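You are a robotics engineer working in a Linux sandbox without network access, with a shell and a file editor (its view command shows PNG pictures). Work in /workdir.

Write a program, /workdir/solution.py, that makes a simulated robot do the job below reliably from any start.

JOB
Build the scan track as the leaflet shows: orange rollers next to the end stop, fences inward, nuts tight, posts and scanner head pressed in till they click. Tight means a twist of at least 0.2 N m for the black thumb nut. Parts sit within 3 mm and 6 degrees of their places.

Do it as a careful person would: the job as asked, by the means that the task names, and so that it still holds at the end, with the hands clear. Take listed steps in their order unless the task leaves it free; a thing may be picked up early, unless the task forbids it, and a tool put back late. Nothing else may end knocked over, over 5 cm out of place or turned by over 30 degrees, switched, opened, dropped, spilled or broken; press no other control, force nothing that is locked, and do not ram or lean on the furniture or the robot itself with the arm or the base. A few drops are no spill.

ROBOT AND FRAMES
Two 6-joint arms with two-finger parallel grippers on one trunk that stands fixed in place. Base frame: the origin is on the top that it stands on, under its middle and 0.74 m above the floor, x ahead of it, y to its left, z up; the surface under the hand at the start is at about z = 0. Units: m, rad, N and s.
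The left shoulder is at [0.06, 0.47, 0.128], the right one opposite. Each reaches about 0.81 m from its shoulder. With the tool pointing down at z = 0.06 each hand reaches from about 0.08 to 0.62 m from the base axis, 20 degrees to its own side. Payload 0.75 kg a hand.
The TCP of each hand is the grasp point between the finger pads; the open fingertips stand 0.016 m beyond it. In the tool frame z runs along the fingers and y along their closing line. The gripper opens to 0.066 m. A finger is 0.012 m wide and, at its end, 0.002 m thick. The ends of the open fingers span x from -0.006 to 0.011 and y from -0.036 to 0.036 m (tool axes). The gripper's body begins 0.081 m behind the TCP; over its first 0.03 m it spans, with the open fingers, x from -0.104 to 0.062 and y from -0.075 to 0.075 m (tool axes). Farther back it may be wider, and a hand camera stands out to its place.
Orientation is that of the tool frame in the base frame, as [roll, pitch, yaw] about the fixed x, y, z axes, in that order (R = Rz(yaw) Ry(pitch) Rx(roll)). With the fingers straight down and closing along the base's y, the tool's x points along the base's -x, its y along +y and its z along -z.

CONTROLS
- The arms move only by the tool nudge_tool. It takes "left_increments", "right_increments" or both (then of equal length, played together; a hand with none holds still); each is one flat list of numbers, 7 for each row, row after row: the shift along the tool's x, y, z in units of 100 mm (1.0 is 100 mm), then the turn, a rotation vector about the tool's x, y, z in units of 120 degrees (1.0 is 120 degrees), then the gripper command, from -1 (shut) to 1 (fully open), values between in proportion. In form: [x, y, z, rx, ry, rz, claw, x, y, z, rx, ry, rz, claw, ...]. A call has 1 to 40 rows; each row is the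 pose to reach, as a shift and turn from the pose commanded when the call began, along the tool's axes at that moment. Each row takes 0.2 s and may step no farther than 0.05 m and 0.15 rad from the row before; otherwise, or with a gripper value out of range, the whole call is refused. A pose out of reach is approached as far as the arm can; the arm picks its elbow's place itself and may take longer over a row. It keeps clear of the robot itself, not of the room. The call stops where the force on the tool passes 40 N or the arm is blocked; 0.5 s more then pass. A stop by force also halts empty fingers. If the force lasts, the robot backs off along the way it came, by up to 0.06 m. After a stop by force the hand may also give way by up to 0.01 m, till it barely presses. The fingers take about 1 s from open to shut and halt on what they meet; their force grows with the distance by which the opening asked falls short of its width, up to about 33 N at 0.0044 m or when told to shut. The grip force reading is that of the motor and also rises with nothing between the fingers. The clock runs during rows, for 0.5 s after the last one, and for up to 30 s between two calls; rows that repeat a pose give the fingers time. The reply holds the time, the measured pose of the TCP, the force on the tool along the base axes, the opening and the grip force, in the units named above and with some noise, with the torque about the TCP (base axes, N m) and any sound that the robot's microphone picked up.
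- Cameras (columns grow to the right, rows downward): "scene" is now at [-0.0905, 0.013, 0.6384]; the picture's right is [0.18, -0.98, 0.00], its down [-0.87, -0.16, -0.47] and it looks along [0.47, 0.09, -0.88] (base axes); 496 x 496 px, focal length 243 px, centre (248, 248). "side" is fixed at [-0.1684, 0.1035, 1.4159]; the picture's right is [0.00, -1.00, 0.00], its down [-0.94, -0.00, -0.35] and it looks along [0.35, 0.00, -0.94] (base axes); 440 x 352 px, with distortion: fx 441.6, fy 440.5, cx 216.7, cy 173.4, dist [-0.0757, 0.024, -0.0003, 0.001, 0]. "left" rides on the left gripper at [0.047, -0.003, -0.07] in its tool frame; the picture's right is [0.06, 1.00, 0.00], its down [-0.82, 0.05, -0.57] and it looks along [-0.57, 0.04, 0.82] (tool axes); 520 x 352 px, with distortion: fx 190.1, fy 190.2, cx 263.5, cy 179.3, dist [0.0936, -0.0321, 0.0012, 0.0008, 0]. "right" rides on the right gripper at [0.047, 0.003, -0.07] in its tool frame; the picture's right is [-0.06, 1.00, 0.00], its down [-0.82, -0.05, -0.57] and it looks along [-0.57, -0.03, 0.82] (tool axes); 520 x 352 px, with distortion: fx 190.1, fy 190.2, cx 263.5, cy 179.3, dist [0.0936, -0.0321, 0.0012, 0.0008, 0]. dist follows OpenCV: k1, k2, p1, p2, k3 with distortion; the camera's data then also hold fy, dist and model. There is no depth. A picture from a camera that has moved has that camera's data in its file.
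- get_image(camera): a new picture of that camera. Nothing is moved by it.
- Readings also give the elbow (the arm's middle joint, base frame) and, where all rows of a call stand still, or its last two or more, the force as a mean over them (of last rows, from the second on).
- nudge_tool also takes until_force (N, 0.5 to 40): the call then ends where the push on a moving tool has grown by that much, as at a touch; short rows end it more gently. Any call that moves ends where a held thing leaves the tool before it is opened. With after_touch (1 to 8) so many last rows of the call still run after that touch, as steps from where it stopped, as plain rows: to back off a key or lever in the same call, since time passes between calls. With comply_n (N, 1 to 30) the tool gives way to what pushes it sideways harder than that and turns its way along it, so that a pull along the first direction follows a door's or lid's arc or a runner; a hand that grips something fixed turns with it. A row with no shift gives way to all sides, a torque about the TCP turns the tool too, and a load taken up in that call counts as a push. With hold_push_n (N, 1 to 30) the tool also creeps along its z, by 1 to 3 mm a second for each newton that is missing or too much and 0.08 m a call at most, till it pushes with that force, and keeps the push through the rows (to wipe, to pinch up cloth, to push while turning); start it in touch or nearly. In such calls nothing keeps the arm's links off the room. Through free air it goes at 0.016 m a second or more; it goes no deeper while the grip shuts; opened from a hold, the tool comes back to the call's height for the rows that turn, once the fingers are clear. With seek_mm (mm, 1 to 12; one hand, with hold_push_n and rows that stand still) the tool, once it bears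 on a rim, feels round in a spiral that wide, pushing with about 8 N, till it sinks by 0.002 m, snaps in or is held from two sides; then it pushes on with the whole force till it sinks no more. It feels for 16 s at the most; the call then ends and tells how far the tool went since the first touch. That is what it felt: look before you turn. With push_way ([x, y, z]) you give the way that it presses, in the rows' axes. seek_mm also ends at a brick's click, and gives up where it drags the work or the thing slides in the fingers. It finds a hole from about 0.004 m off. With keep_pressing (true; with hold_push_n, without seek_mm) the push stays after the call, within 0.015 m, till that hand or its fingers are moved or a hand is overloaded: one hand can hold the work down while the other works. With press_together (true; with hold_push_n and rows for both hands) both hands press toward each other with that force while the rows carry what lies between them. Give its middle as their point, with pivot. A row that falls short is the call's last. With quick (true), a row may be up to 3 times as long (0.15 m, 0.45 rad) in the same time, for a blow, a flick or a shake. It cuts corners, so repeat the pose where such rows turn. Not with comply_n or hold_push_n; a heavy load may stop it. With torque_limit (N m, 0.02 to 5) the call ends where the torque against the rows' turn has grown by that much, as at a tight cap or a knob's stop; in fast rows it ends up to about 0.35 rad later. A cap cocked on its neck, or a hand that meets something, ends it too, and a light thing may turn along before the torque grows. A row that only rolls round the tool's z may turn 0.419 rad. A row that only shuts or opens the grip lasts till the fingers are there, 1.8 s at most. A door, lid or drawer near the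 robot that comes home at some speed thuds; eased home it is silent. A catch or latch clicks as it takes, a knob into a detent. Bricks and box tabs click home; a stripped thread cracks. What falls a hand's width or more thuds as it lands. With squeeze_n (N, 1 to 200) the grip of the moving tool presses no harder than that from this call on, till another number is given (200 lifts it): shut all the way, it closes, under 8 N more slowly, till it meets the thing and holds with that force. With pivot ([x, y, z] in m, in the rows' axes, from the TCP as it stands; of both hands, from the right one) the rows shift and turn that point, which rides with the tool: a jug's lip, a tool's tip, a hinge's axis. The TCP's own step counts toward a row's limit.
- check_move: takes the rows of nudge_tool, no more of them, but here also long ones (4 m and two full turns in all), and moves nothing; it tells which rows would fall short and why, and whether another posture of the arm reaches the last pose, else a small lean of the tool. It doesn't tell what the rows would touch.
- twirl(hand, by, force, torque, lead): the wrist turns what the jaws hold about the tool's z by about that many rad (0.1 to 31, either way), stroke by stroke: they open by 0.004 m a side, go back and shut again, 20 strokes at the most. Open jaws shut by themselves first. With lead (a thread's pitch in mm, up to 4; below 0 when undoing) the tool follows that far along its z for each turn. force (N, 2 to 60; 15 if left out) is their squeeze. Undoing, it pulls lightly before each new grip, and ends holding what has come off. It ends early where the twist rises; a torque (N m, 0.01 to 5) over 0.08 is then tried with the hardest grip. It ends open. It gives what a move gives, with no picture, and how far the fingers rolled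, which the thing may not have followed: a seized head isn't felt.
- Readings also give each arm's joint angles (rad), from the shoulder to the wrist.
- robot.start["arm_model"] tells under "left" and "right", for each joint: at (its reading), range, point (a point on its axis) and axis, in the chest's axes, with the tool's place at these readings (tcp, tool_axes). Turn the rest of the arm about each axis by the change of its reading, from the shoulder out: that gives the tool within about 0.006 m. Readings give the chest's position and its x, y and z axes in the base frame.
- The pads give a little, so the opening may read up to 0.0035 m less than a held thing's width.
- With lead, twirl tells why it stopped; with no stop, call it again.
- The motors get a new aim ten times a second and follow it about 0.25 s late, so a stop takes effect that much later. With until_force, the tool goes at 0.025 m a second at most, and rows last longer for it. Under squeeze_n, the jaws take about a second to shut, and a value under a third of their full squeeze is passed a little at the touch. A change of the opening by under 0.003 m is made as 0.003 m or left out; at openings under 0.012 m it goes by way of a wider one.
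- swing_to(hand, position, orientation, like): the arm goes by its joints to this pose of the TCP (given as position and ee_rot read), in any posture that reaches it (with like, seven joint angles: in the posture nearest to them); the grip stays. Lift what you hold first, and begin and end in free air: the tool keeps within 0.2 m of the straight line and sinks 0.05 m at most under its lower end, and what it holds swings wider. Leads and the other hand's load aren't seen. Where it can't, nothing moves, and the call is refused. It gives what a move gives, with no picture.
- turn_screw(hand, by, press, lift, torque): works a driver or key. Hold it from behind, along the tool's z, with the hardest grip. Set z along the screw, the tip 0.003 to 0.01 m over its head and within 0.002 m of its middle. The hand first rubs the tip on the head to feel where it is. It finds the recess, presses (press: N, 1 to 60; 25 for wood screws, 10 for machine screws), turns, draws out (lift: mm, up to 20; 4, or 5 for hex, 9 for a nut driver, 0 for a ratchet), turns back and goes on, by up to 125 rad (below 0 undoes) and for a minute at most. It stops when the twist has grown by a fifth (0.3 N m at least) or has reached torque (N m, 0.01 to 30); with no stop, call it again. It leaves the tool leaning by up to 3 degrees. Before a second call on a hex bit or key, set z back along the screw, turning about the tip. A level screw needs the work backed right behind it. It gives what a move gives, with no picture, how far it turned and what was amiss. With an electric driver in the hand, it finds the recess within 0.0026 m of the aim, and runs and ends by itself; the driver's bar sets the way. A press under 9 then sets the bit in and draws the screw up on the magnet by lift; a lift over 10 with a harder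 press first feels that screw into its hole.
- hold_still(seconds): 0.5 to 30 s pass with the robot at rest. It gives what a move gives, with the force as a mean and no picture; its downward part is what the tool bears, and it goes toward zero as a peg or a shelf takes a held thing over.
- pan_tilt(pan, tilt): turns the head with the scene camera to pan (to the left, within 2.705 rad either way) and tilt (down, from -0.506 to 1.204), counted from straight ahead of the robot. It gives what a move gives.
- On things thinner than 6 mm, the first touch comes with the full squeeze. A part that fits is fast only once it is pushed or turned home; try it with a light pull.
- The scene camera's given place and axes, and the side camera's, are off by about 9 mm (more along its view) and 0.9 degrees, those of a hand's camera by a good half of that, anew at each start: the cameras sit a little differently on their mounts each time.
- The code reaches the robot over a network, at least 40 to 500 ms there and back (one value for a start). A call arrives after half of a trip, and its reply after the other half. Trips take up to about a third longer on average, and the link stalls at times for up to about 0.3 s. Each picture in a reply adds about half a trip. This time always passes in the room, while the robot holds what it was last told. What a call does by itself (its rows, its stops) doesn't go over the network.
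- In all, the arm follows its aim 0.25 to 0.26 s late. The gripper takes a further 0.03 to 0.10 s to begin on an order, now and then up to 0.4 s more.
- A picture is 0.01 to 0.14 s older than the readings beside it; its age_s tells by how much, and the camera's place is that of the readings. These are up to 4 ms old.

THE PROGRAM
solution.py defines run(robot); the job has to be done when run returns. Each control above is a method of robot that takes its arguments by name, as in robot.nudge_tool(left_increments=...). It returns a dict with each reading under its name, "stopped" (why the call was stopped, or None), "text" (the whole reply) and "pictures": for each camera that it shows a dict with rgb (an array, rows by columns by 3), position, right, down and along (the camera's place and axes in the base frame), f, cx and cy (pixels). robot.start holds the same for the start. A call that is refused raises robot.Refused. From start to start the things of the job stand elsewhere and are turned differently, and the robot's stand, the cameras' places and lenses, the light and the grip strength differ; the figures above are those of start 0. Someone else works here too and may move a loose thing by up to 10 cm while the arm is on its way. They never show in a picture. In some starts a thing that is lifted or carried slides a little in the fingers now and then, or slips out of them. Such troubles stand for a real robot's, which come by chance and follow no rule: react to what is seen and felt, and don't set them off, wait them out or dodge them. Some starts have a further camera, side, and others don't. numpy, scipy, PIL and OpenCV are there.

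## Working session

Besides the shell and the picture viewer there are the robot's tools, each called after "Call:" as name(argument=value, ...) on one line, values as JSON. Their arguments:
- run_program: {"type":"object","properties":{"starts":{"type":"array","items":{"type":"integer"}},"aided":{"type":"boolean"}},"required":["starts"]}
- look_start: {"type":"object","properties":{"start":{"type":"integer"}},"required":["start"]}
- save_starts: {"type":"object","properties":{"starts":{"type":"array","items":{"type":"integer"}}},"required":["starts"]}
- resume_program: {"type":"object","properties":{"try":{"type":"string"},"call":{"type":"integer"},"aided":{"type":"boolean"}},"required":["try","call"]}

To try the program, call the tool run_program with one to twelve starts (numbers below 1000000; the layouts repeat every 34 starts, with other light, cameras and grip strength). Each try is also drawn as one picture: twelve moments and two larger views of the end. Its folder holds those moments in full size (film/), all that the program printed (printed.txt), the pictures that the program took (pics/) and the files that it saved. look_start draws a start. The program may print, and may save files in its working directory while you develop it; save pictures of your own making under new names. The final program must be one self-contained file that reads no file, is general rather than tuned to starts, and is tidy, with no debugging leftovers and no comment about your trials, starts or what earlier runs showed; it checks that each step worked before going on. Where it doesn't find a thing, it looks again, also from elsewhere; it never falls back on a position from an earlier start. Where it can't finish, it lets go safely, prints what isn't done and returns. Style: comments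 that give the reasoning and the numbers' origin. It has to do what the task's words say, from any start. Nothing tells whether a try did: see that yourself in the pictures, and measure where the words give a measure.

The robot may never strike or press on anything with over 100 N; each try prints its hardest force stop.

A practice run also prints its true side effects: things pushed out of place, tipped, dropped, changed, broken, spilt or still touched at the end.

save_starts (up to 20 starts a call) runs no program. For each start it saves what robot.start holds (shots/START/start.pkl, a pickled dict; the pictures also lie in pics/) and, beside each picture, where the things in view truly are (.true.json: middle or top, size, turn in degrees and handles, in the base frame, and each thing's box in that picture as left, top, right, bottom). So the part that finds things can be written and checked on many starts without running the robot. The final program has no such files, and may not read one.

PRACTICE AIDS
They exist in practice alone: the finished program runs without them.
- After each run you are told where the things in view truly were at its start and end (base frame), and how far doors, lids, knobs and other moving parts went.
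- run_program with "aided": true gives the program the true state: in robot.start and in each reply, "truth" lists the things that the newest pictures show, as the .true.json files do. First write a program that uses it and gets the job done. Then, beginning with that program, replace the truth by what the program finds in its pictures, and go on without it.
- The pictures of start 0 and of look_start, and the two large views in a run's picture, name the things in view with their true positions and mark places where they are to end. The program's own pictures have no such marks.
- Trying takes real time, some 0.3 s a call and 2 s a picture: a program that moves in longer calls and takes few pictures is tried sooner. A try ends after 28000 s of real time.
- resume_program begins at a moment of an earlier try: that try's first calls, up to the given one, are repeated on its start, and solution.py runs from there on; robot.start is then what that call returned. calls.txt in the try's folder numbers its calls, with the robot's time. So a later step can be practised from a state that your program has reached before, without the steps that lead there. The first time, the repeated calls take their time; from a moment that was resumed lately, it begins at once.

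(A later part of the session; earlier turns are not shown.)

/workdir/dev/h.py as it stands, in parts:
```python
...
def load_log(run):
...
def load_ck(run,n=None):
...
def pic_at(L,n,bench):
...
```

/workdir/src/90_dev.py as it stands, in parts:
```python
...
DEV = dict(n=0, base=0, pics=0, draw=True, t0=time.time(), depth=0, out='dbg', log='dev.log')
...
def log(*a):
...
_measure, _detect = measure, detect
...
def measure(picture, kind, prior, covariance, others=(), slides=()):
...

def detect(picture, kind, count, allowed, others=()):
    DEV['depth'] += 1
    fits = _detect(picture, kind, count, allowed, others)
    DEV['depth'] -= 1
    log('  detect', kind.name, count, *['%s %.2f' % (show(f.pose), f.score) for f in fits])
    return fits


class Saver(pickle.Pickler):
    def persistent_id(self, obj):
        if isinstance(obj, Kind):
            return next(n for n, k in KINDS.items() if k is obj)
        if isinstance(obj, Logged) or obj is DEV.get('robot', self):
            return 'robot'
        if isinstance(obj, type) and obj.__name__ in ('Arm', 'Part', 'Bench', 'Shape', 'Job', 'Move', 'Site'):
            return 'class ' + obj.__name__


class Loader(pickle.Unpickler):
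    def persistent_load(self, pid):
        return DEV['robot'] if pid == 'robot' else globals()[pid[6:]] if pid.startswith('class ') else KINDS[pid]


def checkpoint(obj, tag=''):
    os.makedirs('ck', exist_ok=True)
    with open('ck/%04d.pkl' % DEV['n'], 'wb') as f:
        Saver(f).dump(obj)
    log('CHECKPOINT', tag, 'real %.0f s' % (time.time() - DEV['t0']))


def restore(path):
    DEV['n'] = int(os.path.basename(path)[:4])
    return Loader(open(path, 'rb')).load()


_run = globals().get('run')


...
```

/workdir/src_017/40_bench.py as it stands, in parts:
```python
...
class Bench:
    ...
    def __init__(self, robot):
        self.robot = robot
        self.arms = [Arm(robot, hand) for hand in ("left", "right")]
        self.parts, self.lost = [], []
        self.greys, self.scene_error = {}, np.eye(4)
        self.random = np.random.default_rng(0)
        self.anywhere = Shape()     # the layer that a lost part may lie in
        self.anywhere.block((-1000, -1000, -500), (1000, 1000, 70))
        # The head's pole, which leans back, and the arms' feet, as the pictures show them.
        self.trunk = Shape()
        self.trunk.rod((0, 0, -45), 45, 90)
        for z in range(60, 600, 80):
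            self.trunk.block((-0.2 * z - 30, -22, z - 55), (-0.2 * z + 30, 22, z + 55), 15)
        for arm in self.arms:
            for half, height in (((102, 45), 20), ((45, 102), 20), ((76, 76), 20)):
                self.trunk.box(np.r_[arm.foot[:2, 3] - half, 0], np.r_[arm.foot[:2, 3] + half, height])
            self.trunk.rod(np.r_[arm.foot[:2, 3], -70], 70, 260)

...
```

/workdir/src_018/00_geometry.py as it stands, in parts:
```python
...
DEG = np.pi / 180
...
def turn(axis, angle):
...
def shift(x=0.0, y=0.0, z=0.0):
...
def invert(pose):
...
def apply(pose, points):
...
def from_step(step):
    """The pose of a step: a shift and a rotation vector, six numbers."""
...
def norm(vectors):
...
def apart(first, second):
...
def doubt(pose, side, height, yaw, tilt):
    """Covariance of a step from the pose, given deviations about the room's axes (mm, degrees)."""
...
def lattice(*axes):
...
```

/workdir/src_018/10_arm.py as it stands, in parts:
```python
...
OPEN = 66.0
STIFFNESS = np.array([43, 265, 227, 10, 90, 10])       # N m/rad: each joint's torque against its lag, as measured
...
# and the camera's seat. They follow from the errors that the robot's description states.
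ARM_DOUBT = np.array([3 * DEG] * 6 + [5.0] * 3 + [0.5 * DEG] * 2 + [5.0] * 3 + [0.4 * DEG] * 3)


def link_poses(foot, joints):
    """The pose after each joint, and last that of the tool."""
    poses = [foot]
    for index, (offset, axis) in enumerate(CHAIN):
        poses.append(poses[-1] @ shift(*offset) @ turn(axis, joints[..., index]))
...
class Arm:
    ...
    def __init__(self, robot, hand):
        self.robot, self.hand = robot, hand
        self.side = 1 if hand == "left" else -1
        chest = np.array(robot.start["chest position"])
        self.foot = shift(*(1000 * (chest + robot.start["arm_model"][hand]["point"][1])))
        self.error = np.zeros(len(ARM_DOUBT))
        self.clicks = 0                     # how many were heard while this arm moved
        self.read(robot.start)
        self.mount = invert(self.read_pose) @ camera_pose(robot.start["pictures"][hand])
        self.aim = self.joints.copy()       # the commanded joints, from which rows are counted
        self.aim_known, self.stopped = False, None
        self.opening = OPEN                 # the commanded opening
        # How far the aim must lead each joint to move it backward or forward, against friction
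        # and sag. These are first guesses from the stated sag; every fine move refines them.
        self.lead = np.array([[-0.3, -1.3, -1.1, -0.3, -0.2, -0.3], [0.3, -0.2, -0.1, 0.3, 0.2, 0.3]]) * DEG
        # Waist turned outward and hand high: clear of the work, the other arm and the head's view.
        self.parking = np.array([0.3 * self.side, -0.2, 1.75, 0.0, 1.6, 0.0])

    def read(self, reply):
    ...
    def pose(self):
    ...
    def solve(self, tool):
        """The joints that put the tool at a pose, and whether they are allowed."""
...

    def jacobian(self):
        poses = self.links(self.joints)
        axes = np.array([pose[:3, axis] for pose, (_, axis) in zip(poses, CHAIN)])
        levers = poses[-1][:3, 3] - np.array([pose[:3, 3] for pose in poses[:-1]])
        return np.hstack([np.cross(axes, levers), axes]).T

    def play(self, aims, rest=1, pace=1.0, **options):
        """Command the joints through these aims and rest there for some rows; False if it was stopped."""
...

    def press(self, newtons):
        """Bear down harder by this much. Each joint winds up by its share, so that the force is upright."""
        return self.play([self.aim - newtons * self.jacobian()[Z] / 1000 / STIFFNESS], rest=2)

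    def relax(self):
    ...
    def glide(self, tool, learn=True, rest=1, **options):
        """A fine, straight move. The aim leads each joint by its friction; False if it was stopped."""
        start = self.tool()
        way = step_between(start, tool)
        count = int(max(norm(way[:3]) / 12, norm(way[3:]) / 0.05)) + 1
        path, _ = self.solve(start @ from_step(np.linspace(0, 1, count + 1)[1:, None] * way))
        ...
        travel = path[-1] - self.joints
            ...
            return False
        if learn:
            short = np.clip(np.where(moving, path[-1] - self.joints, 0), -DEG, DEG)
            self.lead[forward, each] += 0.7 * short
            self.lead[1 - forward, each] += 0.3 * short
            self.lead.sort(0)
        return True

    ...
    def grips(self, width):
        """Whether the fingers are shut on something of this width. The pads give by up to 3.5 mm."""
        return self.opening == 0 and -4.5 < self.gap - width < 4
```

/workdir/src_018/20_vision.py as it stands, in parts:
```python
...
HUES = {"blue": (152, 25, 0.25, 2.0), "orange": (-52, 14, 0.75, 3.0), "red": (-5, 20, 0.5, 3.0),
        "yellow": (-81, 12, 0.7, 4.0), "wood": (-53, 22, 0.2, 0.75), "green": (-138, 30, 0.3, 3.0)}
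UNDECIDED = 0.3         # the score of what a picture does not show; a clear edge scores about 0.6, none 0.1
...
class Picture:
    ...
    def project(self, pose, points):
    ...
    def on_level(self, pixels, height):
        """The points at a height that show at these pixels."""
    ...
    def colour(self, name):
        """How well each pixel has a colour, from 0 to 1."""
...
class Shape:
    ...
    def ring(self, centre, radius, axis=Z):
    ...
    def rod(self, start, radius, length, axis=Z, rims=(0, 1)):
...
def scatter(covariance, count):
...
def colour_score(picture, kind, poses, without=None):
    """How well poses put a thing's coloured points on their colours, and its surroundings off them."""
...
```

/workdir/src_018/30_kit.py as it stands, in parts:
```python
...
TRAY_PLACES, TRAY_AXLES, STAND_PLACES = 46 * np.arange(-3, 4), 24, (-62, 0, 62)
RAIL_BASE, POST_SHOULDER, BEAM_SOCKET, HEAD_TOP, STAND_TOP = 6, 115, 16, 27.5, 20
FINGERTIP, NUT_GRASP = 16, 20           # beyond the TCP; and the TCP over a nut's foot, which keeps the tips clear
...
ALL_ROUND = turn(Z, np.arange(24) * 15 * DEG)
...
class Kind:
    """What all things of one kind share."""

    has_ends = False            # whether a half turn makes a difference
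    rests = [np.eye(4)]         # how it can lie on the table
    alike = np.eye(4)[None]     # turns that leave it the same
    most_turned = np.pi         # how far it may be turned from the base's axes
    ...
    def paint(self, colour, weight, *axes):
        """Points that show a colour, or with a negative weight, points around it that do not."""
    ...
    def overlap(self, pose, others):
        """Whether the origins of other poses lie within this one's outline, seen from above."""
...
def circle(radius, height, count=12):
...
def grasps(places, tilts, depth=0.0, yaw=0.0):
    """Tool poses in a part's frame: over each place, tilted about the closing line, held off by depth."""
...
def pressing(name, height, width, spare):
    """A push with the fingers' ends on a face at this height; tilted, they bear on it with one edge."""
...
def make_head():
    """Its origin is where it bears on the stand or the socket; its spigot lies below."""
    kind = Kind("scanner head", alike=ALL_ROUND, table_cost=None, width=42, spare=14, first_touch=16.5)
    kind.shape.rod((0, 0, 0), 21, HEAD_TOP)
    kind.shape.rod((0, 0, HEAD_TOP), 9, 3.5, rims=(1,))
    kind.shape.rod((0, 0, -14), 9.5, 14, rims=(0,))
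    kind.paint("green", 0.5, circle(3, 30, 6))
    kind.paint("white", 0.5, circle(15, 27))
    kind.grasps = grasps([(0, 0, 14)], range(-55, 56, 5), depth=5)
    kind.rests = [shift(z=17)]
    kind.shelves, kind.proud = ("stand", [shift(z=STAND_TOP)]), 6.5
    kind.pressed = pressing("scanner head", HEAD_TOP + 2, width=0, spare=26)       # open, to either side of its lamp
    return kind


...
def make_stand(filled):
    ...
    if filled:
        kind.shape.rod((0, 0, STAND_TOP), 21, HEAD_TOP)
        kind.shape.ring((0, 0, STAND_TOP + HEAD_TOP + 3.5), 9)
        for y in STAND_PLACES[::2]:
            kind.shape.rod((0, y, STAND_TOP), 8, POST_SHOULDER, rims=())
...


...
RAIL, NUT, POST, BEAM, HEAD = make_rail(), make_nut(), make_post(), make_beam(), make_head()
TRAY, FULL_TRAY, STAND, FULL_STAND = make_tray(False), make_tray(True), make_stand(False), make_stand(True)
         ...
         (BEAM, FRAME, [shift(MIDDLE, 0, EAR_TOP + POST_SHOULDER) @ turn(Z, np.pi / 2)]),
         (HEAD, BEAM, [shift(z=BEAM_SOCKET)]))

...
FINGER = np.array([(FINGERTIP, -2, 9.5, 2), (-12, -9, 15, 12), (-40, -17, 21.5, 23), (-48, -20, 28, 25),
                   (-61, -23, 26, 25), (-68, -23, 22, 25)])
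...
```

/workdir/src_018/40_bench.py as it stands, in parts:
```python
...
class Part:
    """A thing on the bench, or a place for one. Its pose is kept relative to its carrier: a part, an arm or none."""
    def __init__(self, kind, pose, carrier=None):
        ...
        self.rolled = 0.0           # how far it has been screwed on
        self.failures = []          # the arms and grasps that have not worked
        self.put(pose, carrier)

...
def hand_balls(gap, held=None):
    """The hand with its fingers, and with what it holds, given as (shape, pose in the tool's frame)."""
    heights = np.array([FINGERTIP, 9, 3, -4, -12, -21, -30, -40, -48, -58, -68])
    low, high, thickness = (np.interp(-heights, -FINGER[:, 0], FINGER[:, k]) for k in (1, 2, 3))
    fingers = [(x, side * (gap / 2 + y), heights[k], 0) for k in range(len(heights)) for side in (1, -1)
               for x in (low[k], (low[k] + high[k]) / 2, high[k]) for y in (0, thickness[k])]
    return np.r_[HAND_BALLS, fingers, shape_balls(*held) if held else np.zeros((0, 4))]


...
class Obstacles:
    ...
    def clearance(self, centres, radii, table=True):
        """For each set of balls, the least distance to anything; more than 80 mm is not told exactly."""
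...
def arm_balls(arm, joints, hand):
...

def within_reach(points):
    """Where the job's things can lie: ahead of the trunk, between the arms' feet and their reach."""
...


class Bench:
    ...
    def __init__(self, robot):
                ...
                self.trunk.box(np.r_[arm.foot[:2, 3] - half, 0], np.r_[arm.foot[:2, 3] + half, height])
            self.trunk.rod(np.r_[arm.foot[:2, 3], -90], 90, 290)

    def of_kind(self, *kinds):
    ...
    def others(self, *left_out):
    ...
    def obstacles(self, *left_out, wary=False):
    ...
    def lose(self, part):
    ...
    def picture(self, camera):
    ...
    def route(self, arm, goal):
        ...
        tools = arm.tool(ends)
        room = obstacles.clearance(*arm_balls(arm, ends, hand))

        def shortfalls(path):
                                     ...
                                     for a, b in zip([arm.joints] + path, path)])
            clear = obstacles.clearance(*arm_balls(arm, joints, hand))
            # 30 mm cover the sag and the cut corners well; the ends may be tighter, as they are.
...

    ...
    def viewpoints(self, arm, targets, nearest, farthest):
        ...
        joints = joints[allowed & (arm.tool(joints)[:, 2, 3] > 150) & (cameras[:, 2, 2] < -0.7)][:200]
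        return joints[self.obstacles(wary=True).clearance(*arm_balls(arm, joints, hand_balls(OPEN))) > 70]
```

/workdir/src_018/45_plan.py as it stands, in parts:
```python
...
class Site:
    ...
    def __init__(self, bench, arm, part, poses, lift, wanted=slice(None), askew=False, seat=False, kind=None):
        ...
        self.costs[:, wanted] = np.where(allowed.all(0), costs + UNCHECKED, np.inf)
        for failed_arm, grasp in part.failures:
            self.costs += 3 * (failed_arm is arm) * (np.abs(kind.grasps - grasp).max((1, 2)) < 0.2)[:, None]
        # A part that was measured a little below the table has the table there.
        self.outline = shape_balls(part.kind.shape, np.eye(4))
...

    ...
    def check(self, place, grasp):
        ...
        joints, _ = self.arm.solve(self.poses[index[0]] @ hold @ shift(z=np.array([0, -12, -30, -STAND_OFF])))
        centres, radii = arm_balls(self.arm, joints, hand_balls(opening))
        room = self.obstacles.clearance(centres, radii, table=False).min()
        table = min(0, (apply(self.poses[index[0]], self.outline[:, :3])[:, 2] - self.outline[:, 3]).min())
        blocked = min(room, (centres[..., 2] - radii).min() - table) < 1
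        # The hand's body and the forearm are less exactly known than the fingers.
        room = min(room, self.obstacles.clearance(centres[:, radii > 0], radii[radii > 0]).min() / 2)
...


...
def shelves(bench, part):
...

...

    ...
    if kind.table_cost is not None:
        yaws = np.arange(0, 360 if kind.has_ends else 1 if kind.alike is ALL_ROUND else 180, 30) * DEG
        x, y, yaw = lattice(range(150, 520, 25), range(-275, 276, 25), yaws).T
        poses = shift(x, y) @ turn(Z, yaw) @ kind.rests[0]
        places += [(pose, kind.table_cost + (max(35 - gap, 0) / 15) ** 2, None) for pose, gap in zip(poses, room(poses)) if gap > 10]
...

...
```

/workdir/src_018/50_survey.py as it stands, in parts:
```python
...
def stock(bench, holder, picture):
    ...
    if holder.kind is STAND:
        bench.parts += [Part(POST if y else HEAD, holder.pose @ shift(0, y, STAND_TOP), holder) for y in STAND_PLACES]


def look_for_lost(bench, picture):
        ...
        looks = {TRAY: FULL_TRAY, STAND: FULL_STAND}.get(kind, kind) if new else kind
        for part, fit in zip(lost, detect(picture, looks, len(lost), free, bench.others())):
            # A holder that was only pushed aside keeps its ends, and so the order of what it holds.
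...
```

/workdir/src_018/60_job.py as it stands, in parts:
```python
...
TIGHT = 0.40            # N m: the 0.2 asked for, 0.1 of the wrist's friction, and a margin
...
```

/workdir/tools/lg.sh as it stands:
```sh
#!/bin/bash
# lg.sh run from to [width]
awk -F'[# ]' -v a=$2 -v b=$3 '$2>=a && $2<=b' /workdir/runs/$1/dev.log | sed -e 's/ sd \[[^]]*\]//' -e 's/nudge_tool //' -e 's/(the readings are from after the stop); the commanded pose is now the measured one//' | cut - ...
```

```bash
cd /workdir && for x in "018_start14 846 885" "018_start4 886 923" "018_start30 910 947" "018_start65 934 952" "018_start24 955 973"; do set -- $x; echo == $1; tools/lg.sh $1 $2 $3 130 | grep "PLAN\|press\|pick 0\|TROUBLE\|heard\|fit scanner" | sed -e 's/score.*//' -e 's/moved.*//' | awk '!/fit/ || !(s++%2)'; done
```

```text
== 018_start14
#848   fit scanner head (347.3 -24.0 168.2|yaw -2.0 tilt 0.0) 
#848 PLAN scanner head right cost 1.2 final False (349.3 -20.9 215.2|yaw -122.1 tilt 165.0) None
#852   fit scanner head (346.9 -24.1 168.0|yaw -2.0 tilt 0.1) 
#857   pick 0 [0.71 0.94 2.91] [ 0.8  2.7 10.1]
#858   press [ 0.   -0.58  0.19] [3.9 5.5 4.6] 25.7
#859   press [-0.29 -1.07 -0.02] [3.29 5.89 7.08] 25.7
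#860   press [-0.4  -1.67 -0.21] [1.92 4.02 7.84] 25.7
#861   press [-1.3  -2.66 -0.8 ] [ 1.41  3.76 11.51] 25.7
#862   press [-1.5  -2.86 -1.  ] [ 1.06  3.05 14.65] 25.7
#863   press [-2.31 -4.45 -1.48] [-0.32  1.   16.93] 25.9
#863 TROUBLE the scanner head did not click
#867 PLAN scanner head right cost 2.1 final False (349.3 -23.8 215.3|yaw -167.2 tilt 159.7) None
#871   fit scanner head (346.6 -25.6 166.4|yaw -2.2 tilt 1.6) 
#876   pick 0 [ 0.43 -0.85  3.11] [-0.3 -1.4  9.5]
#877   press [-0.09 -0.78  0.38] [1.8 5.7 5.7] 26.0
#878   press [-0.01 -2.06  0.18] [3.63 4.51 8.05] 26.0
#879   press [-0.43 -2.54 -0.03] [ 3.56  3.05 11.23] 26.1
#880   press [-1.75 -3.33 -0.51] [ 1.62 -1.9  13.76] 26.1
#881   press [-1.97 -3.62 -0.61] [ 3.   -1.52 17.62] 26.1
#882   press [-1.79 -4.11 -0.91] [ 4.08 -0.21 22.02] 26.3
#883   press [-2.32 -4.38 -2.5 ] [ 4.14 -1.83 23.51] 26.3
#884 TEXT heard: snap
#884   press [-2.03 -4.87 -2.7 ] [ 3.64 -3.15 30.88] 26.3
== 018_start4
#889   fit scanner head (354.3 3.3 168.8|yaw 0.4 tilt 0.3) 
#889 PLAN scanner head right cost 2.0 final False (355.2 5.3 216.1|yaw -119.5 tilt 160.2) None
#893   fit scanner head (354.2 3.1 168.5|yaw 0.5 tilt 0.3) 
#898   pick 0 [ 1.58 -0.6   3.05] [1.8 1.3 9.4]
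#899   press [ 0.01 -0.31  0.18] [4.1 5.9 3.9] 25.5
#900   press [-0.61 -0.81  0.19] [4.19 4.74 7.01] 25.9
#901   press [-0.25 -3.52 -1.08] [2.45 0.5  7.76] 25.9
#902   press [ 0.25 -3.93 -1.77] [ 2.52  1.57 11.78] 25.9
#903   press [ 0.24 -4.63 -1.9 ] [ 2.48  2.19 15.14] 25.9
#904   press [-0.51 -6.41 -2.3 ] [ 0.76 -1.32 17.07] 25.9
#904 TROUBLE the scanner head did not click
#908 PLAN scanner head left cost 2.0 final False (351.2 1.5 215.8|yaw 105.4 tilt 159.9) None
#913   fit scanner head (355.1 2.3 167.8|yaw 0.7 tilt 0.4) 
#916   pick 0 [ 0.09 -0.21  2.85] [ 0.8 -0.7  5.3]
#917   press [ 0.1 -0.2  0. ] [ 2.9 -3.   3.8] 25.9
#918   press [-0.1  0.5 -0.2] [ 2.97 -3.4   6.66] 25.9
#919   press [-0.2  1.4 -0.5] [ 2.06 -3.45  9.85] 25.9
#920   press [-0.6   2.   -0.79] [-0.98  0.11 11.45] 25.9
#921   press [-1.69  4.3  -2.09] [-1.92  1.81 14.18] 25.9
#922 TEXT heard: snap
#922   press [-1.59  4.   -5.09] [-1.68  1.34 16.97] 25.9
== 018_start30
#910   fit scanner head (337.9 62.2 168.2|yaw -2.3 tilt 0.7) 
#910 PLAN scanner head left cost 0.5 final False (342.9 61.3 214.8|yaw 162.8 tilt 169.9) None
#915   fit scanner head (338.0 61.8 168.0|yaw -2.3 tilt 0.8) 
#920   pick 0 [-0.04 -0.19  4.44] [ 1.5 -4.   6. ]
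#921   press [ 0.22  1.1  -0.67] [ 1.7 -4.   6.5] 25.9
#922   press [ 0.49  2.54 -1.11] [0.24 0.02 5.46] 25.9
#923   press [ 0.09  3.43 -1.21] [ 2.15 -2.25 11.96] 25.9
#924   press [-0.95  3.89 -1.53] [-0.56  2.42 10.93] 26.3
#925   press [-0.66  4.34 -1.63] [ 0.9   0.23 16.77] 26.3
#926   press [-0.97  4.33 -1.81] [ 0.66  0.23 20.26] 26.3
#927   press [-1.58  4.6  -2.46] [ 2.37 -0.82 26.01] 26.3
#928   press [-2.1   5.27 -3.01] [-0.13  4.06 23.85] 26.3
#928 TROUBLE the scanner head did not click
#932 PLAN scanner head left cost 0.6 final False (336.2 63.1 213.4|yaw -107.3 tilt 169.7) None
#937   fit scanner head (336.1 63.0 166.4|yaw -2.3 tilt 0.4) 
#941   pick 0 [-0.75 -1.    4.26] [ 2.2 -1.3 12.2]
#942   press [-0.98 -0.13 -0.03] [ 3.2 -4.1  5.4] 25.9
#943   press [-1.09  0.27 -0.14] [ 1.19 -2.26  5.81] 26.3
#944   press [-0.91  0.89 -0.54] [ 0.56 -2.17 10.18] 26.3
#945   press [-0.44  2.18 -1.95] [ 0.08 -1.47 12.  ] 26.3
#946 TEXT heard: snap
#946   press [-0.45  2.78 -2.58] [ 0.1  -1.91 14.23] 26.3
== 018_start65
#937   fit scanner head (357.8 74.1 168.1|yaw 1.1 tilt 0.6) 
#937 PLAN scanner head left cost 0.5 final False (362.6 72.0 214.8|yaw 151.2 tilt 170.0) None
#942   fit scanner head (357.3 74.2 169.0|yaw 0.6 tilt 0.7) 
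#945   pick 0 [ 0.77 -1.26  2.32] [ 0.6 -3.1  9.1]
#946   press [-0.19  0.5   0.12] [ 1.8 -5.2  4.6] 25.8
#947   press [-0.29  0.5   0.12] [ 2.52 -4.06  7.17] 25.8
#948   press [-1.08  1.1  -0.21] [ 2.21 -3.02  9.96] 25.8
#949   press [-2.86  2.42 -1.05] [ 0.59 -1.31 10.52] 25.8
#950   press [-4.54  3.12 -3.4 ] [-0.67  1.29 13.37] 26.0
#950 TROUBLE the scanner head did not click
#951 TEXT heard: snap
== 018_start24
#959   fit scanner head (349.4 168.5 169.8|yaw -2.4 tilt 0.2) 
#959 PLAN scanner head left cost 0.0 final False (352.8 168.3 215.3|yaw 177.6 tilt 179.8) None
#964   fit scanner head (349.4 168.4 167.8|yaw -2.3 tilt 0.0) 
#968   pick 0 [0.1  0.05 3.48] [0.1 0.6 8.8]
#969   press [ 0.11 -0.1  -0.08] [ 0.6 -0.6 12.5] 26.2
#970   press [ 0.1   0.49 -0.99] [-0.57  0.66 15.06] 26.2
#971   press [ 0.2   0.49 -1.3 ] [ 0.27  0.36 17.89] 26.2
#972 TEXT heard: snap
#972   press [-0.    0.17 -5.41] [ 1.11 -0.29 19.33] 26.2
```

```bash
cd /workdir && for f in runs/018_*/dev.log; do awk '/PLAN/{p=($0 ~ /PLAN post/ && $0 ~ /None/)} p&&/pick 0|press/{print FILENAME, $0}' $f | sed -e 's/runs.018_start//' -e 's/.dev.log//' | awk '/pick 0/{print; c=0} /press/{c++; if(c==1) print}' ; done | cut -c1-110 | head -30; grep -h "RESULT scanner\|RESULT post" runs/018_*/dev.log | cut -c1-80 | head -40 | paste - - 
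```

```text
14 #740   pick 0 [-0.25 -0.46 -0.08] [1.8 6.  1.1]
14 #742   press [-0.1 -0.2 -0.3] [1.9 4.5 3.1] 8.7
14 #784   pick 0 [-0.37 -0.28 -0.71] [0.7 0.  1.9]
14 #786   press [-0.08  0.71 -0.01] [5.6 4.3 3.8] 8.7
24 #749   pick 0 [-0.16  0.45 -0.33] [-0.6 -0.2  2.2]
24 #751   press [ 0.34 -1.4  -0.55] [ 1.1 -1.1  9.6] 8.6
24 #793   pick 0 [0.22 0.82 2.67] [ 0.4 -0.7  2.3]
24 #795   press [-0.7  -0.12 -2.39] [-5.2  3.8 -2.3] 8.6
27 #821   pick 0 [ 0.96 -0.68 -0.5 ] [2.7 5.2 1.4]
27 #823   press [ 0.09 -0.31 -0.34] [2.3 4.2 3.3] 8.8
27 #954   pick 0 [-0.04 -0.4  -0.64] [0.5 1.3 1.7]
27 #956   press [-0.54  0.08 -0.35] [5.  5.8 1.8] 8.8
30 #741   pick 0 [ 0.4  -0.36  0.31] [ 0.4 -3.5  1.3]
30 #743   press [ 0.41 -0.41 -0.81] [-1.3  0.3  4.6] 8.9
30 #792   pick 0 [-1.2   1.37 -2.89] [-2.1  2.8 -0.3]
30 #794   press [ 0.84 -1.18 -0.21] [ 3.1 -2.2  5.7] 14.4
32 #850   pick 0 [0.19 0.5  0.24] [-0.2  0.2  1.7]
32 #852   press [-0.51  0.   -1.31] [1.3 1.9 0.4] 8.8
32 #899   pick 0 [0.47 0.1  1.08] [0.8 0.1 1.5]
32 #901   press [ 0.84  0.57 -3.31] [-1.2 -2.2  0.7] 3.1
33 #778   pick 0 [ 0.98  1.04 -0.32] [-0.2 -0.8  1.3]
33 #780   press [-0.39 -0.8  -0.69] [ 0.1 -1.1  9.5] 8.8
33 #834   pick 0 [-0.64 -0.35  0.05] [ 0.  -0.6  2.1]
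33 #836   press [ 0.3  -0.99 -1.1 ] [ 3.  -2.3  9.4] 8.8
35 #1544   pick 0 [-0.49  0.21 -0.52] [ 2.7 -1.   0.7]
35 #1546   press [ 0.52 -0.68 -1.05] [ 0.6 -1.2  7.3] 14.5
35 #1591   pick 0 [-0.68 -0.07 -0.48] [ 0.5 -0.2  1. ]
35 #1593   press [ 0.11 -0.7  -0.22] [ 0.7 -2.   9.7] 8.8
4 #758   pick 0 [ 0.46  0.68 -0.33] [ 0.5 -0.9  1.9]
4 #760   press [ 0.8 -0.8 -1.8] [-0.2 -2.5  7.5] 8.9
#733 RESULT post [-0.3 -0.1 1.7|0.3 -0.0 0.0]	#777 RESULT post [-0.7 -0.5 1.1|0.3 0.1 0.0]
#848 RESULT scanner head [0.8 -0.1 6.2|-0.2 0.2 0.0]	#741 RESULT post [0.0 -0.6 1.7|0.0 0.1 0.0]
#786 RESULT post [0.5 -0.3 2.0|-0.2 0.3 -0.0]	#959 RESULT scanner head [0.3 -1.0 6.5|0.3 0.0 0.0]
#813 RESULT post [-0.4 0.4 2.9|0.1 0.0 0.0]	#947 RESULT post [-0.1 -0.6 2.6|0.0 -0.0 0.0]
#733 RESULT post [-0.4 0.3 1.9|0.2 0.1 -0.0]	#782 RESULT post [0.2 0.1 1.8|0.2 -0.1 0.0]
#910 RESULT scanner head [1.0 0.0 6.3|-0.3 0.3 -0.1]	#842 RESULT post [-0.0 0.2 1.6|0.1 -0.4 0.0]
#891 RESULT post [-0.2 -0.5 1.7|0.2 -0.1 0.0]	#769 RESULT post [-0.8 -0.3 2.0|0.2 0.2 -0.0]
#825 RESULT post [0.0 0.4 2.1|0.2 0.1 0.0]	#926 RESULT scanner head [-1.0 -1.1 7.6|-0.0 0.0 0.0]
#1536 RESULT post [0.6 0.7 1.2|0.0 -0.1 0.0]	#1582 RESULT post [-0.1 0.0 2.7|0.4 -0.3 -0.0]
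#1654 RESULT scanner head [-1.1 0.0 6.4|2.9 -2.8 -0.0]	#748 RESULT post [-0.5 -0.0 3.5|0.0 -0.1 -0.0]
#801 RESULT post [0.0 -0.0 1.9|-0.1 0.0 0.0]	#889 RESULT scanner head [2.7 -1.0 7.4|-0.3 0.1 -0.0]
#791 RESULT post [-1.0 0.0 1.6|0.2 0.1 -0.0]	#838 RESULT post [0.3 -0.1 2.2|0.4 -0.2 0.0]
#937 RESULT scanner head [1.3 0.2 5.5|0.0 0.2 -0.0]	#770 RESULT post [0.2 -0.1 2.7|0.4 -0.1 0.0]
#825 RESULT post [0.4 0.2 1.7|0.1 0.1 -0.0]	#734 RESULT post [0.1 -0.2 2.0|-0.0 -0.3 -0.0]
#780 RESULT post [0.3 0.4 1.7|-0.0 -0.3 -0.0]	#896 RESULT scanner head [0.1 -0.3 6.3|0.2 -0.6 -0.0]
```

```bash
cd /workdir
python3 - <<'E'
import re
def sub(path, old, new, count=1):
    s=open(path).read()
    assert s.count(old)>=1, (path, old)
    if count==1: assert s.count(old)==1, (path, old, s.count(old))
    open(path,'w').write(s.replace(old,new))
A='src/10_arm.py'
sub(A,'''ARM_DOUBT = np.array([3 * DEG] * 6 + [5.0] * 3 + [0.5 * DEG] * 2 + [5.0] * 3 + [0.4 * DEG] * 3)
''','''ARM_DOUBT = np.array([3 * DEG] * 6 + [5.0] * 3 + [0.5 * DEG] * 2 + [5.0] * 3 + [0.4 * DEG] * 3)
# How far the aim must lead each joint to move it backward or forward, against friction and sag:
# first guesses from the stated sag, and how far every fine move may refine them.
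FIRST_LEAD = np.array([[-0.3, -1.3, -1.1, -0.3, -0.2, -0.3], [0.3, -0.2, -0.1, 0.3, 0.2, 0.3]]) * DEG
LEAD_RANGE = np.array([0.5, 1.3, 0.9, 0.5, 0.5, 0.5]) * DEG
CONTACT = 6.0           # N; joint friction alone reads up to about 4
''')
sub(A,'''        # How far the aim must lead each joint to move it backward or forward, against friction
        # and sag. These are first guesses from the stated sag; every fine move refines them.
        self.lead = np.array([[-0.3, -1.3, -1.1, -0.3, -0.2, -0.3], [0.3, -0.2, -0.1, 0.3, 0.2, 0.3]]) * DEG
''','''        self.lead = FIRST_LEAD.copy()
''')
sub(A,'''    def jacobian(self):
''','''    def own_room(self, joints):
        """The robot stops the fingers' slide 103 mm from a point 105 mm over the arm's foot; how far off that is."""
        point = apply(invert(link_poses(self.foot, joints)[-1]), np.r_[self.foot[:2, 3], 105][None])[..., 0, :]
        return norm(np.maximum(np.abs(point - [0, 0, -96]) - [35, 75, 15], 0)) - 103

    def jacobian(self):
''')
sub(A,'''    def press(self, newtons):
        """Bear down harder by this much. Each joint winds up by its share, so that the force is upright."""
        return self.play([self.aim - newtons * self.jacobian()[Z] / 1000 / STIFFNESS], rest=2)
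''','''    def press(self, newtons, aside=(0, 0)):
        """Bear down harder by this much, and aim aside. Each joint winds up by its share, so that the force is upright."""
        jacobian = self.jacobian()
        steer = np.linalg.solve(jacobian, np.r_[aside, 0, 0, 0, 0])
        return self.play([self.aim + steer - newtons * jacobian[Z] / 1000 / STIFFNESS], rest=2)
''')
sub(A,'''        if learn:
            short''','''        if learn and self.force[Z] < CONTACT:       # a hand that bears on something tells nothing of friction
            short''')
sub(A,'''            self.lead.sort(0)
''','''            self.lead = np.clip(np.sort(self.lead, 0), FIRST_LEAD - LEAD_RANGE, FIRST_LEAD + LEAD_RANGE)
''')
sub(A,'''        return self.opening == 0 and -4.5 < self.gap - width < 4''','''        return self.opening == 0 and -4.5 < self.gap - width < 1.5''')

V='src/20_vision.py'
sub(V,'''"green": (-138, 30, 0.3, 3.0)}''','''"green": (-138, 30, 0.3, 3.0),
        "cream": (-77, 25, 0.08, 0.26)}''')
E
cat > dev/t_head2.py <<'E'
from h import *
for run,n,box in (('018_start7',884,(140,80,180,120)),('018_start7',886,(203,160,213,175)),('018_start32',940,(375,80,405,120)),('018_start32',942,(310,168,322,180)),('018_start33',897,None),('018_start27',1010,None),('018_start7',893,None),('018_start32',949,None),('018_start7',900,None)):
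    L=load_log(run); j=load_ck(run,n); b=j.bench; p=pic_at(L,n,b); st=b.of_kind(STAND)[0]
    logs=np.log((cv2.GaussianBlur(p.rgb.astype(np.float32),(0,0),1)+4)/p.grey); red,blue=logs[...,0]-logs[...,1],logs[...,2]-logs[...,1]
    if box: x0,y0,x1,y1=box; m=np.zeros(red.shape,bool); m[y0:y1,x0:x1]=1
    else:
        u,v=p.project(np.eye(4),(st.pose[:3,3]+[30,0,20])[None])[0]; yy,xx=np.mgrid[:red.shape[0],:red.shape[1]]
        m=(np.hypot(xx-u,yy-v)<90*p.focus[0]/norm(p.pose[:3,3]-st.pose[:3,3]))&(cv2.erode(p.colour('white'),np.ones((3,3)))>.9)
    r,bl=np.median(red[m]),np.median(blue[m])
    print(run,n,m.sum(),'red %.3f blue %.3f hue %.0f sat %.2f'%(r,bl,np.degrees(np.arctan2(bl,r)),np.hypot(r,bl)),'cream %.2f'%p.colour('cream')[m].mean(),'all %.3f'%p.colour('cream')[~p.hidden].mean())
E
python3 dev/t_head2.py; cat dev/t_shape.py | head -50
```

```text
018_start7 884 1600 red 0.042 blue -0.139 hue -73 sat 0.14 cream 0.99 all 0.148
018_start7 886 150 red 0.046 blue -0.128 hue -70 sat 0.14 cream 1.00 all 0.134
018_start32 940 1200 red 0.034 blue -0.075 hue -66 sat 0.08 cream 0.64 all 0.052
018_start32 942 144 red 0.036 blue -0.074 hue -64 sat 0.08 cream 0.64 all 0.067
018_start33 897 65 red 0.031 blue -0.107 hue -74 sat 0.11 cream 0.99 all 0.129
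018_start27 1010 0 red nan blue nan hue nan sat nan cream nan all 0.098
018_start7 893 11 red 0.043 blue -0.111 hue -69 sat 0.12 cream 1.00 all 0.437
018_start32 949 25 red 0.023 blue -0.060 hue -69 sat 0.06 cream 0.23 all 0.380
018_start7 900 15 red 0.031 blue -0.111 hue -74 sat 0.11 cream 1.00 all 0.371
from h import *
def optimise(build,params,C,steps=(1.0,0.5,0.25),fixed=()):
    P=[case_pic(c) for c in C]; poses=[c['pose'] for c in C]
    for (p,_,_),c in zip(P,C): p.maps={}
    def ev(par,update=False):
        sh=build(**par); tot=[]
        for i,((pic,k,others),c) in enumerate(zip(P,C)):
            f=fit_edges(pic,sh,poses[i],c['prior'],c['covariance'],others); s=step_between(c['prior'],f.pose)
            tot.append(f.support.mean()-0.003*s@np.linalg.inv(c['covariance'])@s)
            if update: poses[i]=f.pose
        return np.mean(tot)
    best=ev(params,True); print('start %.3f'%best)
    for st in steps:
        for _ in range(2):
            for k in params:
                if k in fixed: continue
                for d in(st,-st):
                    moved=False
                    while True:
                        q=dict(params); q[k]+=d; v=ev(q)
                        if v>best+2e-4: best,params,moved=v,q,True
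                        else: break
                    if moved: break
            best=ev(params,True)
        print(st,'%.3f'%best,params,flush=True)
    sh=build(**params); ims=[]
    for (pic,k,others),c,pose in zip(P,C,poses):
        f=fit_edges(pic,sh,pose,c['prior'],c['covariance'],others); print(c['run'],c['n'],c['by'],show(f.pose),s6(step_between(c['prior'],f.pose)),f.support)
        im=bright(canvas(pic,2)); dots(im,Outline(pic,sh,f.pose,others).pixels,2,(0,255,0),1); ims.append(im[:,340:700])
    save(tile(ims[:8],4),sys.argv[1])
runs=['015_start0','015_start2','015_start5','015_start8']
def cs(kind,ok=lambda c:True): return [c for r in runs for c in firsts(load_cases(r,lambda c:c['kind']==kind)) if ok(c)]
def beam(L,w,t,R,H,r,h):
    s=Shape(); s.box((-L,-w,0),(L,w,t)); s.rod((0,0,t),R,H-t); s.ring((0,0,H),r)
    for x in(-106,106): s.ring((x,0,t),h)
    return s
def head(R,H,top,lamp,lh,sr,sl):
    s=Shape(); s.rod((0,0,0),R,H-1,rims=(0,)); s.rod((0,0,H-1),top,1,rims=(1,)); s.rod((0,0,H),lamp,max(lh,.2),rims=(1,)); s.rod((0,0,-sl),sr,sl,rims=(0,)); return s
def stop(w,L,H,c,tw,tL,tH,t0):
    s=Shape()
    s.line(*[(x*(w),y*(L-c),H-c) for x,y in((1,1),(1,-1))]); s.line(*[(x*(w),y*(L-c),H-c) for x,y in((-1,1),(-1,-1))])
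    for y in(1,-1):
        s.line((w-c,y*L,H-c),(c-w,y*L,H-c)); s.line((w-c,y*L,c),(c-w,y*L,c))
        for x in(1,-1): s.line((x*(w-c/2),y*(L-c/2),c),(x*(w-c/2),y*(L-c/2),H-c))
        s.box((-tw,y*L,t0),(tw,y*tL,tH))
    for x in(1,-1): s.line((x*w,L-c,c),(x*w,c-L,c))
    s.solid(lattice((c/2-w,w-c/2),(c/2-L,L-c/2),(c/2,H-c/2)))
    return s
def stop2(w,L,H,z0,tw,tL,tH,t0,r):
    s=Shape(); s.box((-w,-L,z0),(w,L,H),max(r,.3))
numpy/_core/fromnumeric.py:3860: RuntimeWarning: Mean of empty slice.
  return _methods._mean(a, axis=axis, dtype=dtype,
numpy/_core/_methods.py:144: RuntimeWarning: invalid value encountered in scalar divide
  ret = ret.dtype.type(ret / rcount)
/workdir/dev/t_head2.py:10: RuntimeWarning: Mean of empty slice.
  print(run,n,m.sum(),'red %.3f blue %.3f hue %.0f sat %.2f'%(r,bl,np.degrees(np.arctan2(bl,r)),np.hypot(r,bl)),'cream %.2f'%p.colour('cream')[m].mean(),'all %.3f'%p.colour('cream')[~p.hidden].mean())
numpy/_core/_methods.py:144: RuntimeWarning: invalid value encountered in divide
  ret = ret.dtype.type(ret / rcount)
```

```bash
cd /workdir && cat > tools/sub.py <<'E'
def sub(path, old, new):
    path='/workdir/src/'+next(f for f in __import__('os').listdir('/workdir/src') if f.startswith(path))
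    s=open(path).read()
    assert s.count(old)==1, (path, old, s.count(old))
    open(path,'w').write(s.replace(old,new))
E
PYTHONPATH=tools python3 - <<'E'
from sub import sub
sub('20',''',
        "cream": (-77, 25, 0.08, 0.26)}''','}')
sub('20','''def detect(picture, kind, count, allowed, others=()):
    """Up to count things of a kind that rest on the table where allowed(points) holds, best first."""
    colour, _, anchors = kind.patches[0]
    pixels = np.argwhere((picture.colour(colour) > 0.5) & ~picture.hidden)[:, ::-1].astype(float)
    random, guesses = np.random.default_rng(0), []
    for rest in kind.rests:
        # Each guess puts some point of that colour on some pixel of that colour.
        chosen = apply(rest, anchors)
        seeds = picture.on_level(pixels, chosen[:, 2].mean())
        seeds = seeds[allowed(seeds)]
        if len(seeds):
            draws = int(np.clip(40 * len(seeds), 2000, 30000))
            seeds, chosen = seeds[random.integers(len(seeds), size=draws)], chosen[random.integers(len(chosen), size=draws)]
            guesses.append(shift(seeds[:, 0], seeds[:, 1]) @ turn(Z, random.uniform(-1, 1, draws) * kind.most_turned)
                           @ shift(-chosen[:, 0], -chosen[:, 1]) @ rest)
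    if not guesses:
        return []
    guesses = np.concatenate(guesses)
    scores = np.concatenate([colour_score(picture, kind, some) for some in np.array_split(guesses, 10)])
    found = []
    for _ in range(count + 4):
        if scores.max() < 0.2:
            break
        pose = guesses[scores.argmax()]
        for side, yaw in ((8, 6), (4, 3), (2, 1)):
            near = pose @ from_step(scatter(doubt(pose, side, 0, yaw, 0), 400))
            pose = near[colour_score(picture, kind, near).argmax()]
        scores[kind.overlap(guesses[scores.argmax()], guesses) | kind.overlap(pose, guesses)] = 0
        # Colour alone does not tell a thing's two ends apart.
        ends = [pose, shift(*pose[:3, 3]) @ turn(Z, np.pi) @ shift(*-pose[:3, 3]) @ pose][:1 + kind.has_ends]
        fit = max((measure(picture, kind, end, doubt(end, 5, 2, 2, 0.7), others, kind.slides) for end in ends),
                  key=lambda each: each.support.mean())
        fit.score = fit.support.mean() * max(colour_score(picture, kind, fit.pose), 0)
        if fit.score > kind.least_found and allowed(fit.pose[None, :3, 3])[0]:
            found.append(fit)
    kept = []
''','''def guess_poses(picture, kind, rest, count, allowed):
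    """The poses that fit a thing's colours best, for one way of resting on the table."""
    colour, _, anchors = kind.patches[0]
    anchors, random = apply(rest, anchors), np.random.default_rng(0)
    pixels = np.argwhere((picture.colour(colour) > 0.5) & ~picture.hidden)[:, ::-1].astype(float)
    seeds = picture.on_level(pixels, anchors[:, Z].mean())
    seeds = seeds[allowed(seeds)]
    if not len(seeds):
        return
    # Each guess puts some point of that colour on some pixel of that colour.
    draws = int(np.clip(40 * len(seeds), 2000, 30000))
    seeds, anchors = random.choice(seeds, draws), random.choice(anchors, draws)
    guesses = (shift(seeds[:, X], seeds[:, Y]) @ turn(Z, random.uniform(-1, 1, draws) * kind.most_turned)
               @ shift(-anchors[:, X], -anchors[:, Y]) @ rest)
    scores = np.concatenate([colour_score(picture, kind, some) for some in np.array_split(guesses, 10)])
    for _ in range(count):
        if scores.max() < 0.2:
            return
        pose = guesses[scores.argmax()]
        for side, yaw in ((8, 6), (4, 3), (2, 1)):
            near = pose @ from_step(scatter(doubt(pose, side, 0, yaw, 0), 400))
            pose = near[colour_score(picture, kind, near).argmax()]
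        scores[kind.overlap(guesses[scores.argmax()], guesses) | kind.overlap(pose, guesses)] = 0
        yield pose
        if kind.has_ends:       # colour alone does not tell them apart
            middle = apply(pose, kind.patches[0][2]).mean(0)
            yield shift(*middle) @ turn(Z, np.pi) @ shift(*-middle) @ pose


def detect(picture, kind, rests, count, allowed, others=()):
    """Up to count things of a kind that rest on the table where allowed(points) holds, best first."""
    found = []
    for rest in rests:
        for pose in guess_poses(picture, kind, rest, count + 4, allowed):
            fit = measure(picture, kind, pose, doubt(pose, 5, 2, 2, 0.7), others, kind.slides)
            fit.score = fit.support.mean() * max(colour_score(picture, kind, fit.pose), 0)
            if fit.score > kind.least_found and allowed(fit.pose[None, :3, 3])[0]:
                found.append(fit)
    kept = []
''')
sub('90','''def detect(picture, kind, count, allowed, others=()):
    DEV['depth'] += 1
    fits = _detect(picture, kind, count, allowed, others)''','''def detect(picture, kind, rests, count, allowed, others=()):
    DEV['depth'] += 1
    fits = _detect(picture, kind, rests, count, allowed, others)''')

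sub('30','''RAIL_BASE, POST_SHOULDER, BEAM_SOCKET, HEAD_TOP, STAND_TOP = 6, 115, 16, 27.5, 20''','''RAIL_BASE, POST_SHOULDER, BEAM_SOCKET, HEAD_TOP, STAND_TOP = 6, 115, 16, 32, 20''')
sub('30','''    rests = [np.eye(4)]         # how it can lie on the table
''','''    rests = [np.eye(4)]         # how it can lie on the table; the first is the way that it is best set down
''')
sub('30','''    kind = Kind("scanner head", alike=ALL_ROUND, table_cost=None, width=42, spare=14, first_touch=16.5)
    kind.shape.rod((0, 0, 0), 21, HEAD_TOP)
    kind.shape.rod((0, 0, HEAD_TOP), 9, 3.5, rims=(1,))
    kind.shape.rod((0, 0, -14), 9.5, 14, rims=(0,))
    kind.paint("green", 0.5, circle(3, 30, 6))
    kind.paint("white", 0.5, circle(15, 27))
    kind.grasps = grasps([(0, 0, 14)], range(-55, 56, 5), depth=5)
    kind.rests = [shift(z=17)]
    kind.shelves, kind.proud = ("stand", [shift(z=STAND_TOP)]), 6.5
    kind.pressed = pressing("scanner head", HEAD_TOP + 2, width=0, spare=26)       # open, to either side of its lamp
''','''    kind = Kind("scanner head", alike=ALL_ROUND, table_cost=3.0, width=42, spare=14, first_touch=16, least_found=0.15)
    kind.shape.rod((0, 0, 0), 21, HEAD_TOP - 4.5)
    kind.shape.rod((0, 0, HEAD_TOP - 4.5), 17, 4.5, rims=())        # its top is chamfered
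    kind.shape.ring((0, 0, HEAD_TOP), 9)
    kind.shape.rod((0, 0, -14), 9.5, 14, rims=(0,))
    kind.paint("white", 0.6, np.r_[circle(14, 10), circle(14, 27)])
    kind.paint("white", -0.3, np.r_[circle(40, 16, 8), [(0, 0, 60)]])
    kind.paint("green", 0.4, circle(3, HEAD_TOP, 6))
    kind.paint("black", 0.4, circle(5, -8, 6))
    kind.grasps = grasps([(0, 0, 18)], np.r_[-180:-60:10, -60:60:5, 60:180:10], depth=6)
    kind.rests = [shift(z=21) @ turn(Y, np.pi / 2), shift(z=17), shift(z=HEAD_TOP) @ turn(Y, np.pi)]
    kind.shelves, kind.proud = ("stand", [shift(z=STAND_TOP)]), 4.5
    kind.pressed = pressing("scanner head", HEAD_TOP + 2, width=0, spare=26)       # open, to either side of its lamp
''')
sub('30','''        kind.shape.rod((0, 0, STAND_TOP), 21, HEAD_TOP)
        kind.shape.ring((0, 0, STAND_TOP + HEAD_TOP + 3.5), 9)
''','''        kind.shape.rod((0, 0, STAND_TOP), 21, HEAD_TOP - 4.5)
        kind.shape.ring((0, 0, STAND_TOP + HEAD_TOP), 9)
''')
sub('30','''(HEAD, BEAM, [shift(z=BEAM_SOCKET)]))''','''(HEAD, BEAM, [shift(z=BEAM_SOCKET + 2.5)]))''')

sub('40','''        self.failures = []          # the arms and grasps that have not worked''','''        self.failures = []          # the arms and tool poses that have not worked''')
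sub('40','''    low, high, thickness = (np.interp(-heights, -FINGER[:, 0], FINGER[:, k]) for k in (1, 2, 3))
''','''    low, high, thickness = (np.interp(-heights, -FINGER[:, 0], FINGER[:, k]) for k in (1, 2, 3))
    low, high = np.minimum(low, -6), np.maximum(high, 11)       # the tips' stated span
''')
sub('40','''def within_reach(points):''','''def arm_room(obstacles, arm, joints, hand):
    """An arm's clearance from things and from itself. Its own limit is exactly known, and so needs 6 mm less."""
    return np.minimum(obstacles.clearance(*arm_balls(arm, joints, hand)), arm.own_room(joints) + 6)


def within_reach(points):''')
sub('40','''self.trunk.rod(np.r_[arm.foot[:2, 3], -90], 90, 290)''','''self.trunk.rod(np.r_[arm.foot[:2, 3], -70], 70, 260)''')
sub('40','''        room = obstacles.clearance(*arm_balls(arm, ends, hand))''','''        room = arm_room(obstacles, arm, ends, hand)''')
sub('40','''            clear = obstacles.clearance(*arm_balls(arm, joints, hand))''','''            clear = arm_room(obstacles, arm, joints, hand)''')
sub('40','''        return joints[self.obstacles(wary=True).clearance(*arm_balls(arm, joints, hand_balls(OPEN))) > 70]''','''        return joints[arm_room(self.obstacles(wary=True), arm, joints, hand_balls(OPEN)) > 70]''')

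sub('45','''        for failed_arm, grasp in part.failures:
            self.costs += 3 * (failed_arm is arm) * (np.abs(kind.grasps - grasp).max((1, 2)) < 0.2)[:, None]
''','''        for failed in [tool for failed_arm, tool in part.failures if failed_arm is arm]:
            self.costs[:, wanted] += 2 * (apart(tools, failed) < 40) * (np.abs(tools - failed)[..., :3, :3].max((-1, -2)) < 0.35)
''')
sub('45','''        centres, radii = arm_balls(self.arm, joints, hand_balls(opening))
''','''        centres, radii = arm_balls(self.arm, joints, np.unique(np.r_[hand_balls(opening), hand_balls(self.kind.width)], axis=0))
''')
sub('45','''        blocked = min(room, (centres[..., 2] - radii).min() - table) < 1
''','''        blocked = min(room, (centres[..., 2] - radii).min() - table, self.arm.own_room(joints).min() - 6) < 1
''')
sub('45','''        yaws = np.arange(0, 360 if kind.has_ends else 1 if kind.alike is ALL_ROUND else 180, 30) * DEG
        x, y, yaw = lattice(range(150, 520, 25), range(-275, 276, 25), yaws).T
''','''        x, y, yaw = bench.random.permutation(lattice(range(150, 520, 25), range(-275, 276, 25), np.arange(12) * 30 * DEG)).T
''')

sub('50','''        bench.parts += [Part(POST if y else HEAD, holder.pose @ shift(0, y, STAND_TOP), holder) for y in STAND_PLACES]
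''','''        parts = [Part(POST if y else HEAD, holder.pose @ shift(0, y, STAND_TOP), holder) for y in STAND_PLACES]
        bench.parts += parts
        near = parts[1].pose @ from_step(scatter(doubt(parts[1].pose, 3, 0, 0, 0), 100))
        if colour_score(picture, HEAD, near, without="white").max() < 0.25:      # no green lamp there
            bench.lose(parts[1])
''')
sub('50','''detect(picture, looks, len(lost), free, bench.others())''','''detect(picture, looks, looks.rests, len(lost), free, bench.others())''')
E
grep -n "look_for_lost" -A22 src/50_survey.py | head -30; cat dev/t_det.py | head -40
```

```text
33:def look_for_lost(bench, picture):
34-    """Take up what lost things the picture shows, in their order, so that small ones are not looked for on large ones."""
35-    for kind in dict.fromkeys(part.kind for part in bench.lost):
36-        lost = [part for part in bench.lost if part.kind is kind]
37-        flat = bench.of_kind(FRAME, TRAY, STAND, LEAFLET, BEAM, kind)
38-
39-        def free(points):
40-            taken = [part.kind.overlap(part.pose, shift(*points.T)) for part in flat]
41-            return within_reach(points) & ~np.any(taken, axis=0)
42-
43-        new = not lost[0].origin
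44-        looks = {TRAY: FULL_TRAY, STAND: FULL_STAND}.get(kind, kind) if new else kind
45-        for part, fit in zip(lost, detect(picture, looks, looks.rests, len(lost), free, bench.others())):
46-            # A holder that was only pushed aside keeps its ends, and so the order of what it holds.
47-            turned = kind is STAND and fit.pose[:3, X] @ part.pose[:3, X] < 0
48-            bench.find(part, fit.pose @ HALF_TURNS[int(turned)], None)
49-            if new:
50-                stock(bench, part, picture)
51-
52-
53-def survey(bench, frame=None):
54-    """Find everything anew, but for a frame that is given. What the overviews do not show stays on the list of lost things."""
55-    kinds = [FRAME] * (not frame) + [LEAFLET, TRAY, STAND] + [RAIL] * 2 + [STOP, BEAM] + [NUT] * 4
--
58:        look_for_lost(bench, picture)
59-        if not bench.lost:
60-            break
61-    bench.lost = [part for part in bench.lost if part.kind is not LEAFLET]      # it is only something to keep clear of
62-    if not bench.of_kind(FRAME):
63-        raise Trouble("the track frame was not found")
from h import *
def evalu(tag,b,pic,T,im=None):
    b.parts=[]
    for k,n in((FRAME,1),(LEAFLET,1),(TRAY,1),(STAND,1),(RAIL,2),(STOP,1),(BEAM,1),(NUT,4)): spot(b,pic,k,n)
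    F=b.of_kind(FRAME)[0]; out=[]
    ref=[t for t in T if 'frame' in t['name']][0]; C=shift(*(1000*np.array(ref['centre'][:2])))@turn(Z,ref['yaw']*DEG)@invert(F.pose)
    out.append('frame dyaw %.0f'%yaw_of(C))
    for k,name in((ORANGE,'brake'),(RAIL,'rail'),(STOP,'end stop'),(BEAM,'beam'),(NUT,'nut')):
        tr=[t for t in T if name in t['name']]; e=[]
        for t in tr:
            P=[C@p.pose for p in b.of_kind(k)]; 
            if not P: e.append('-'); continue
            q=min(P,key=lambda q:norm(q[:2,3]-1000*np.array(t['centre'][:2]))); d=norm(q[:2,3]-1000*np.array(t['centre'][:2]))
            e.append('%.0f'%d+('/%.0f'%((yaw_of(q)-t['yaw']+180)%360-180) if k is RAIL else ''))
        out.append(name+' '+','.join(e))
    for k in(STAND,LEAFLET): out.append(k.name+' '+' '.join('%.0f,%.0f,%.0f'%(*(C@p.pose)[:2,3],yaw_of(C@p.pose)) for p in b.of_kind(k)))
    print(tag,' | '.join(out),flush=True)
    if im is not None:
        for p in b.parts: draw(im,pic,p.kind,p.pose,3,r=1)
ims=[]
for a in sys.argv[1:]:
    if '_' in a:
        L=load_log(a); b=load_ck(a,60); n=next(k for k in range(50,70) if L[k][0]=='get_image'); pic=pic_at(L,n,b); s=int(a.split('start')[1])
    else:
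        s=int(a); st=shot(s); b=Bench(Fake(st)); b.robot=One(st); pic=b.picture('scene')
    im=canvas(pic,3); evalu(a,b,pic,things(s%34),im); ims.append(crop(im,3,60,60,420,280))
save(tile(ims[:4],1))
```

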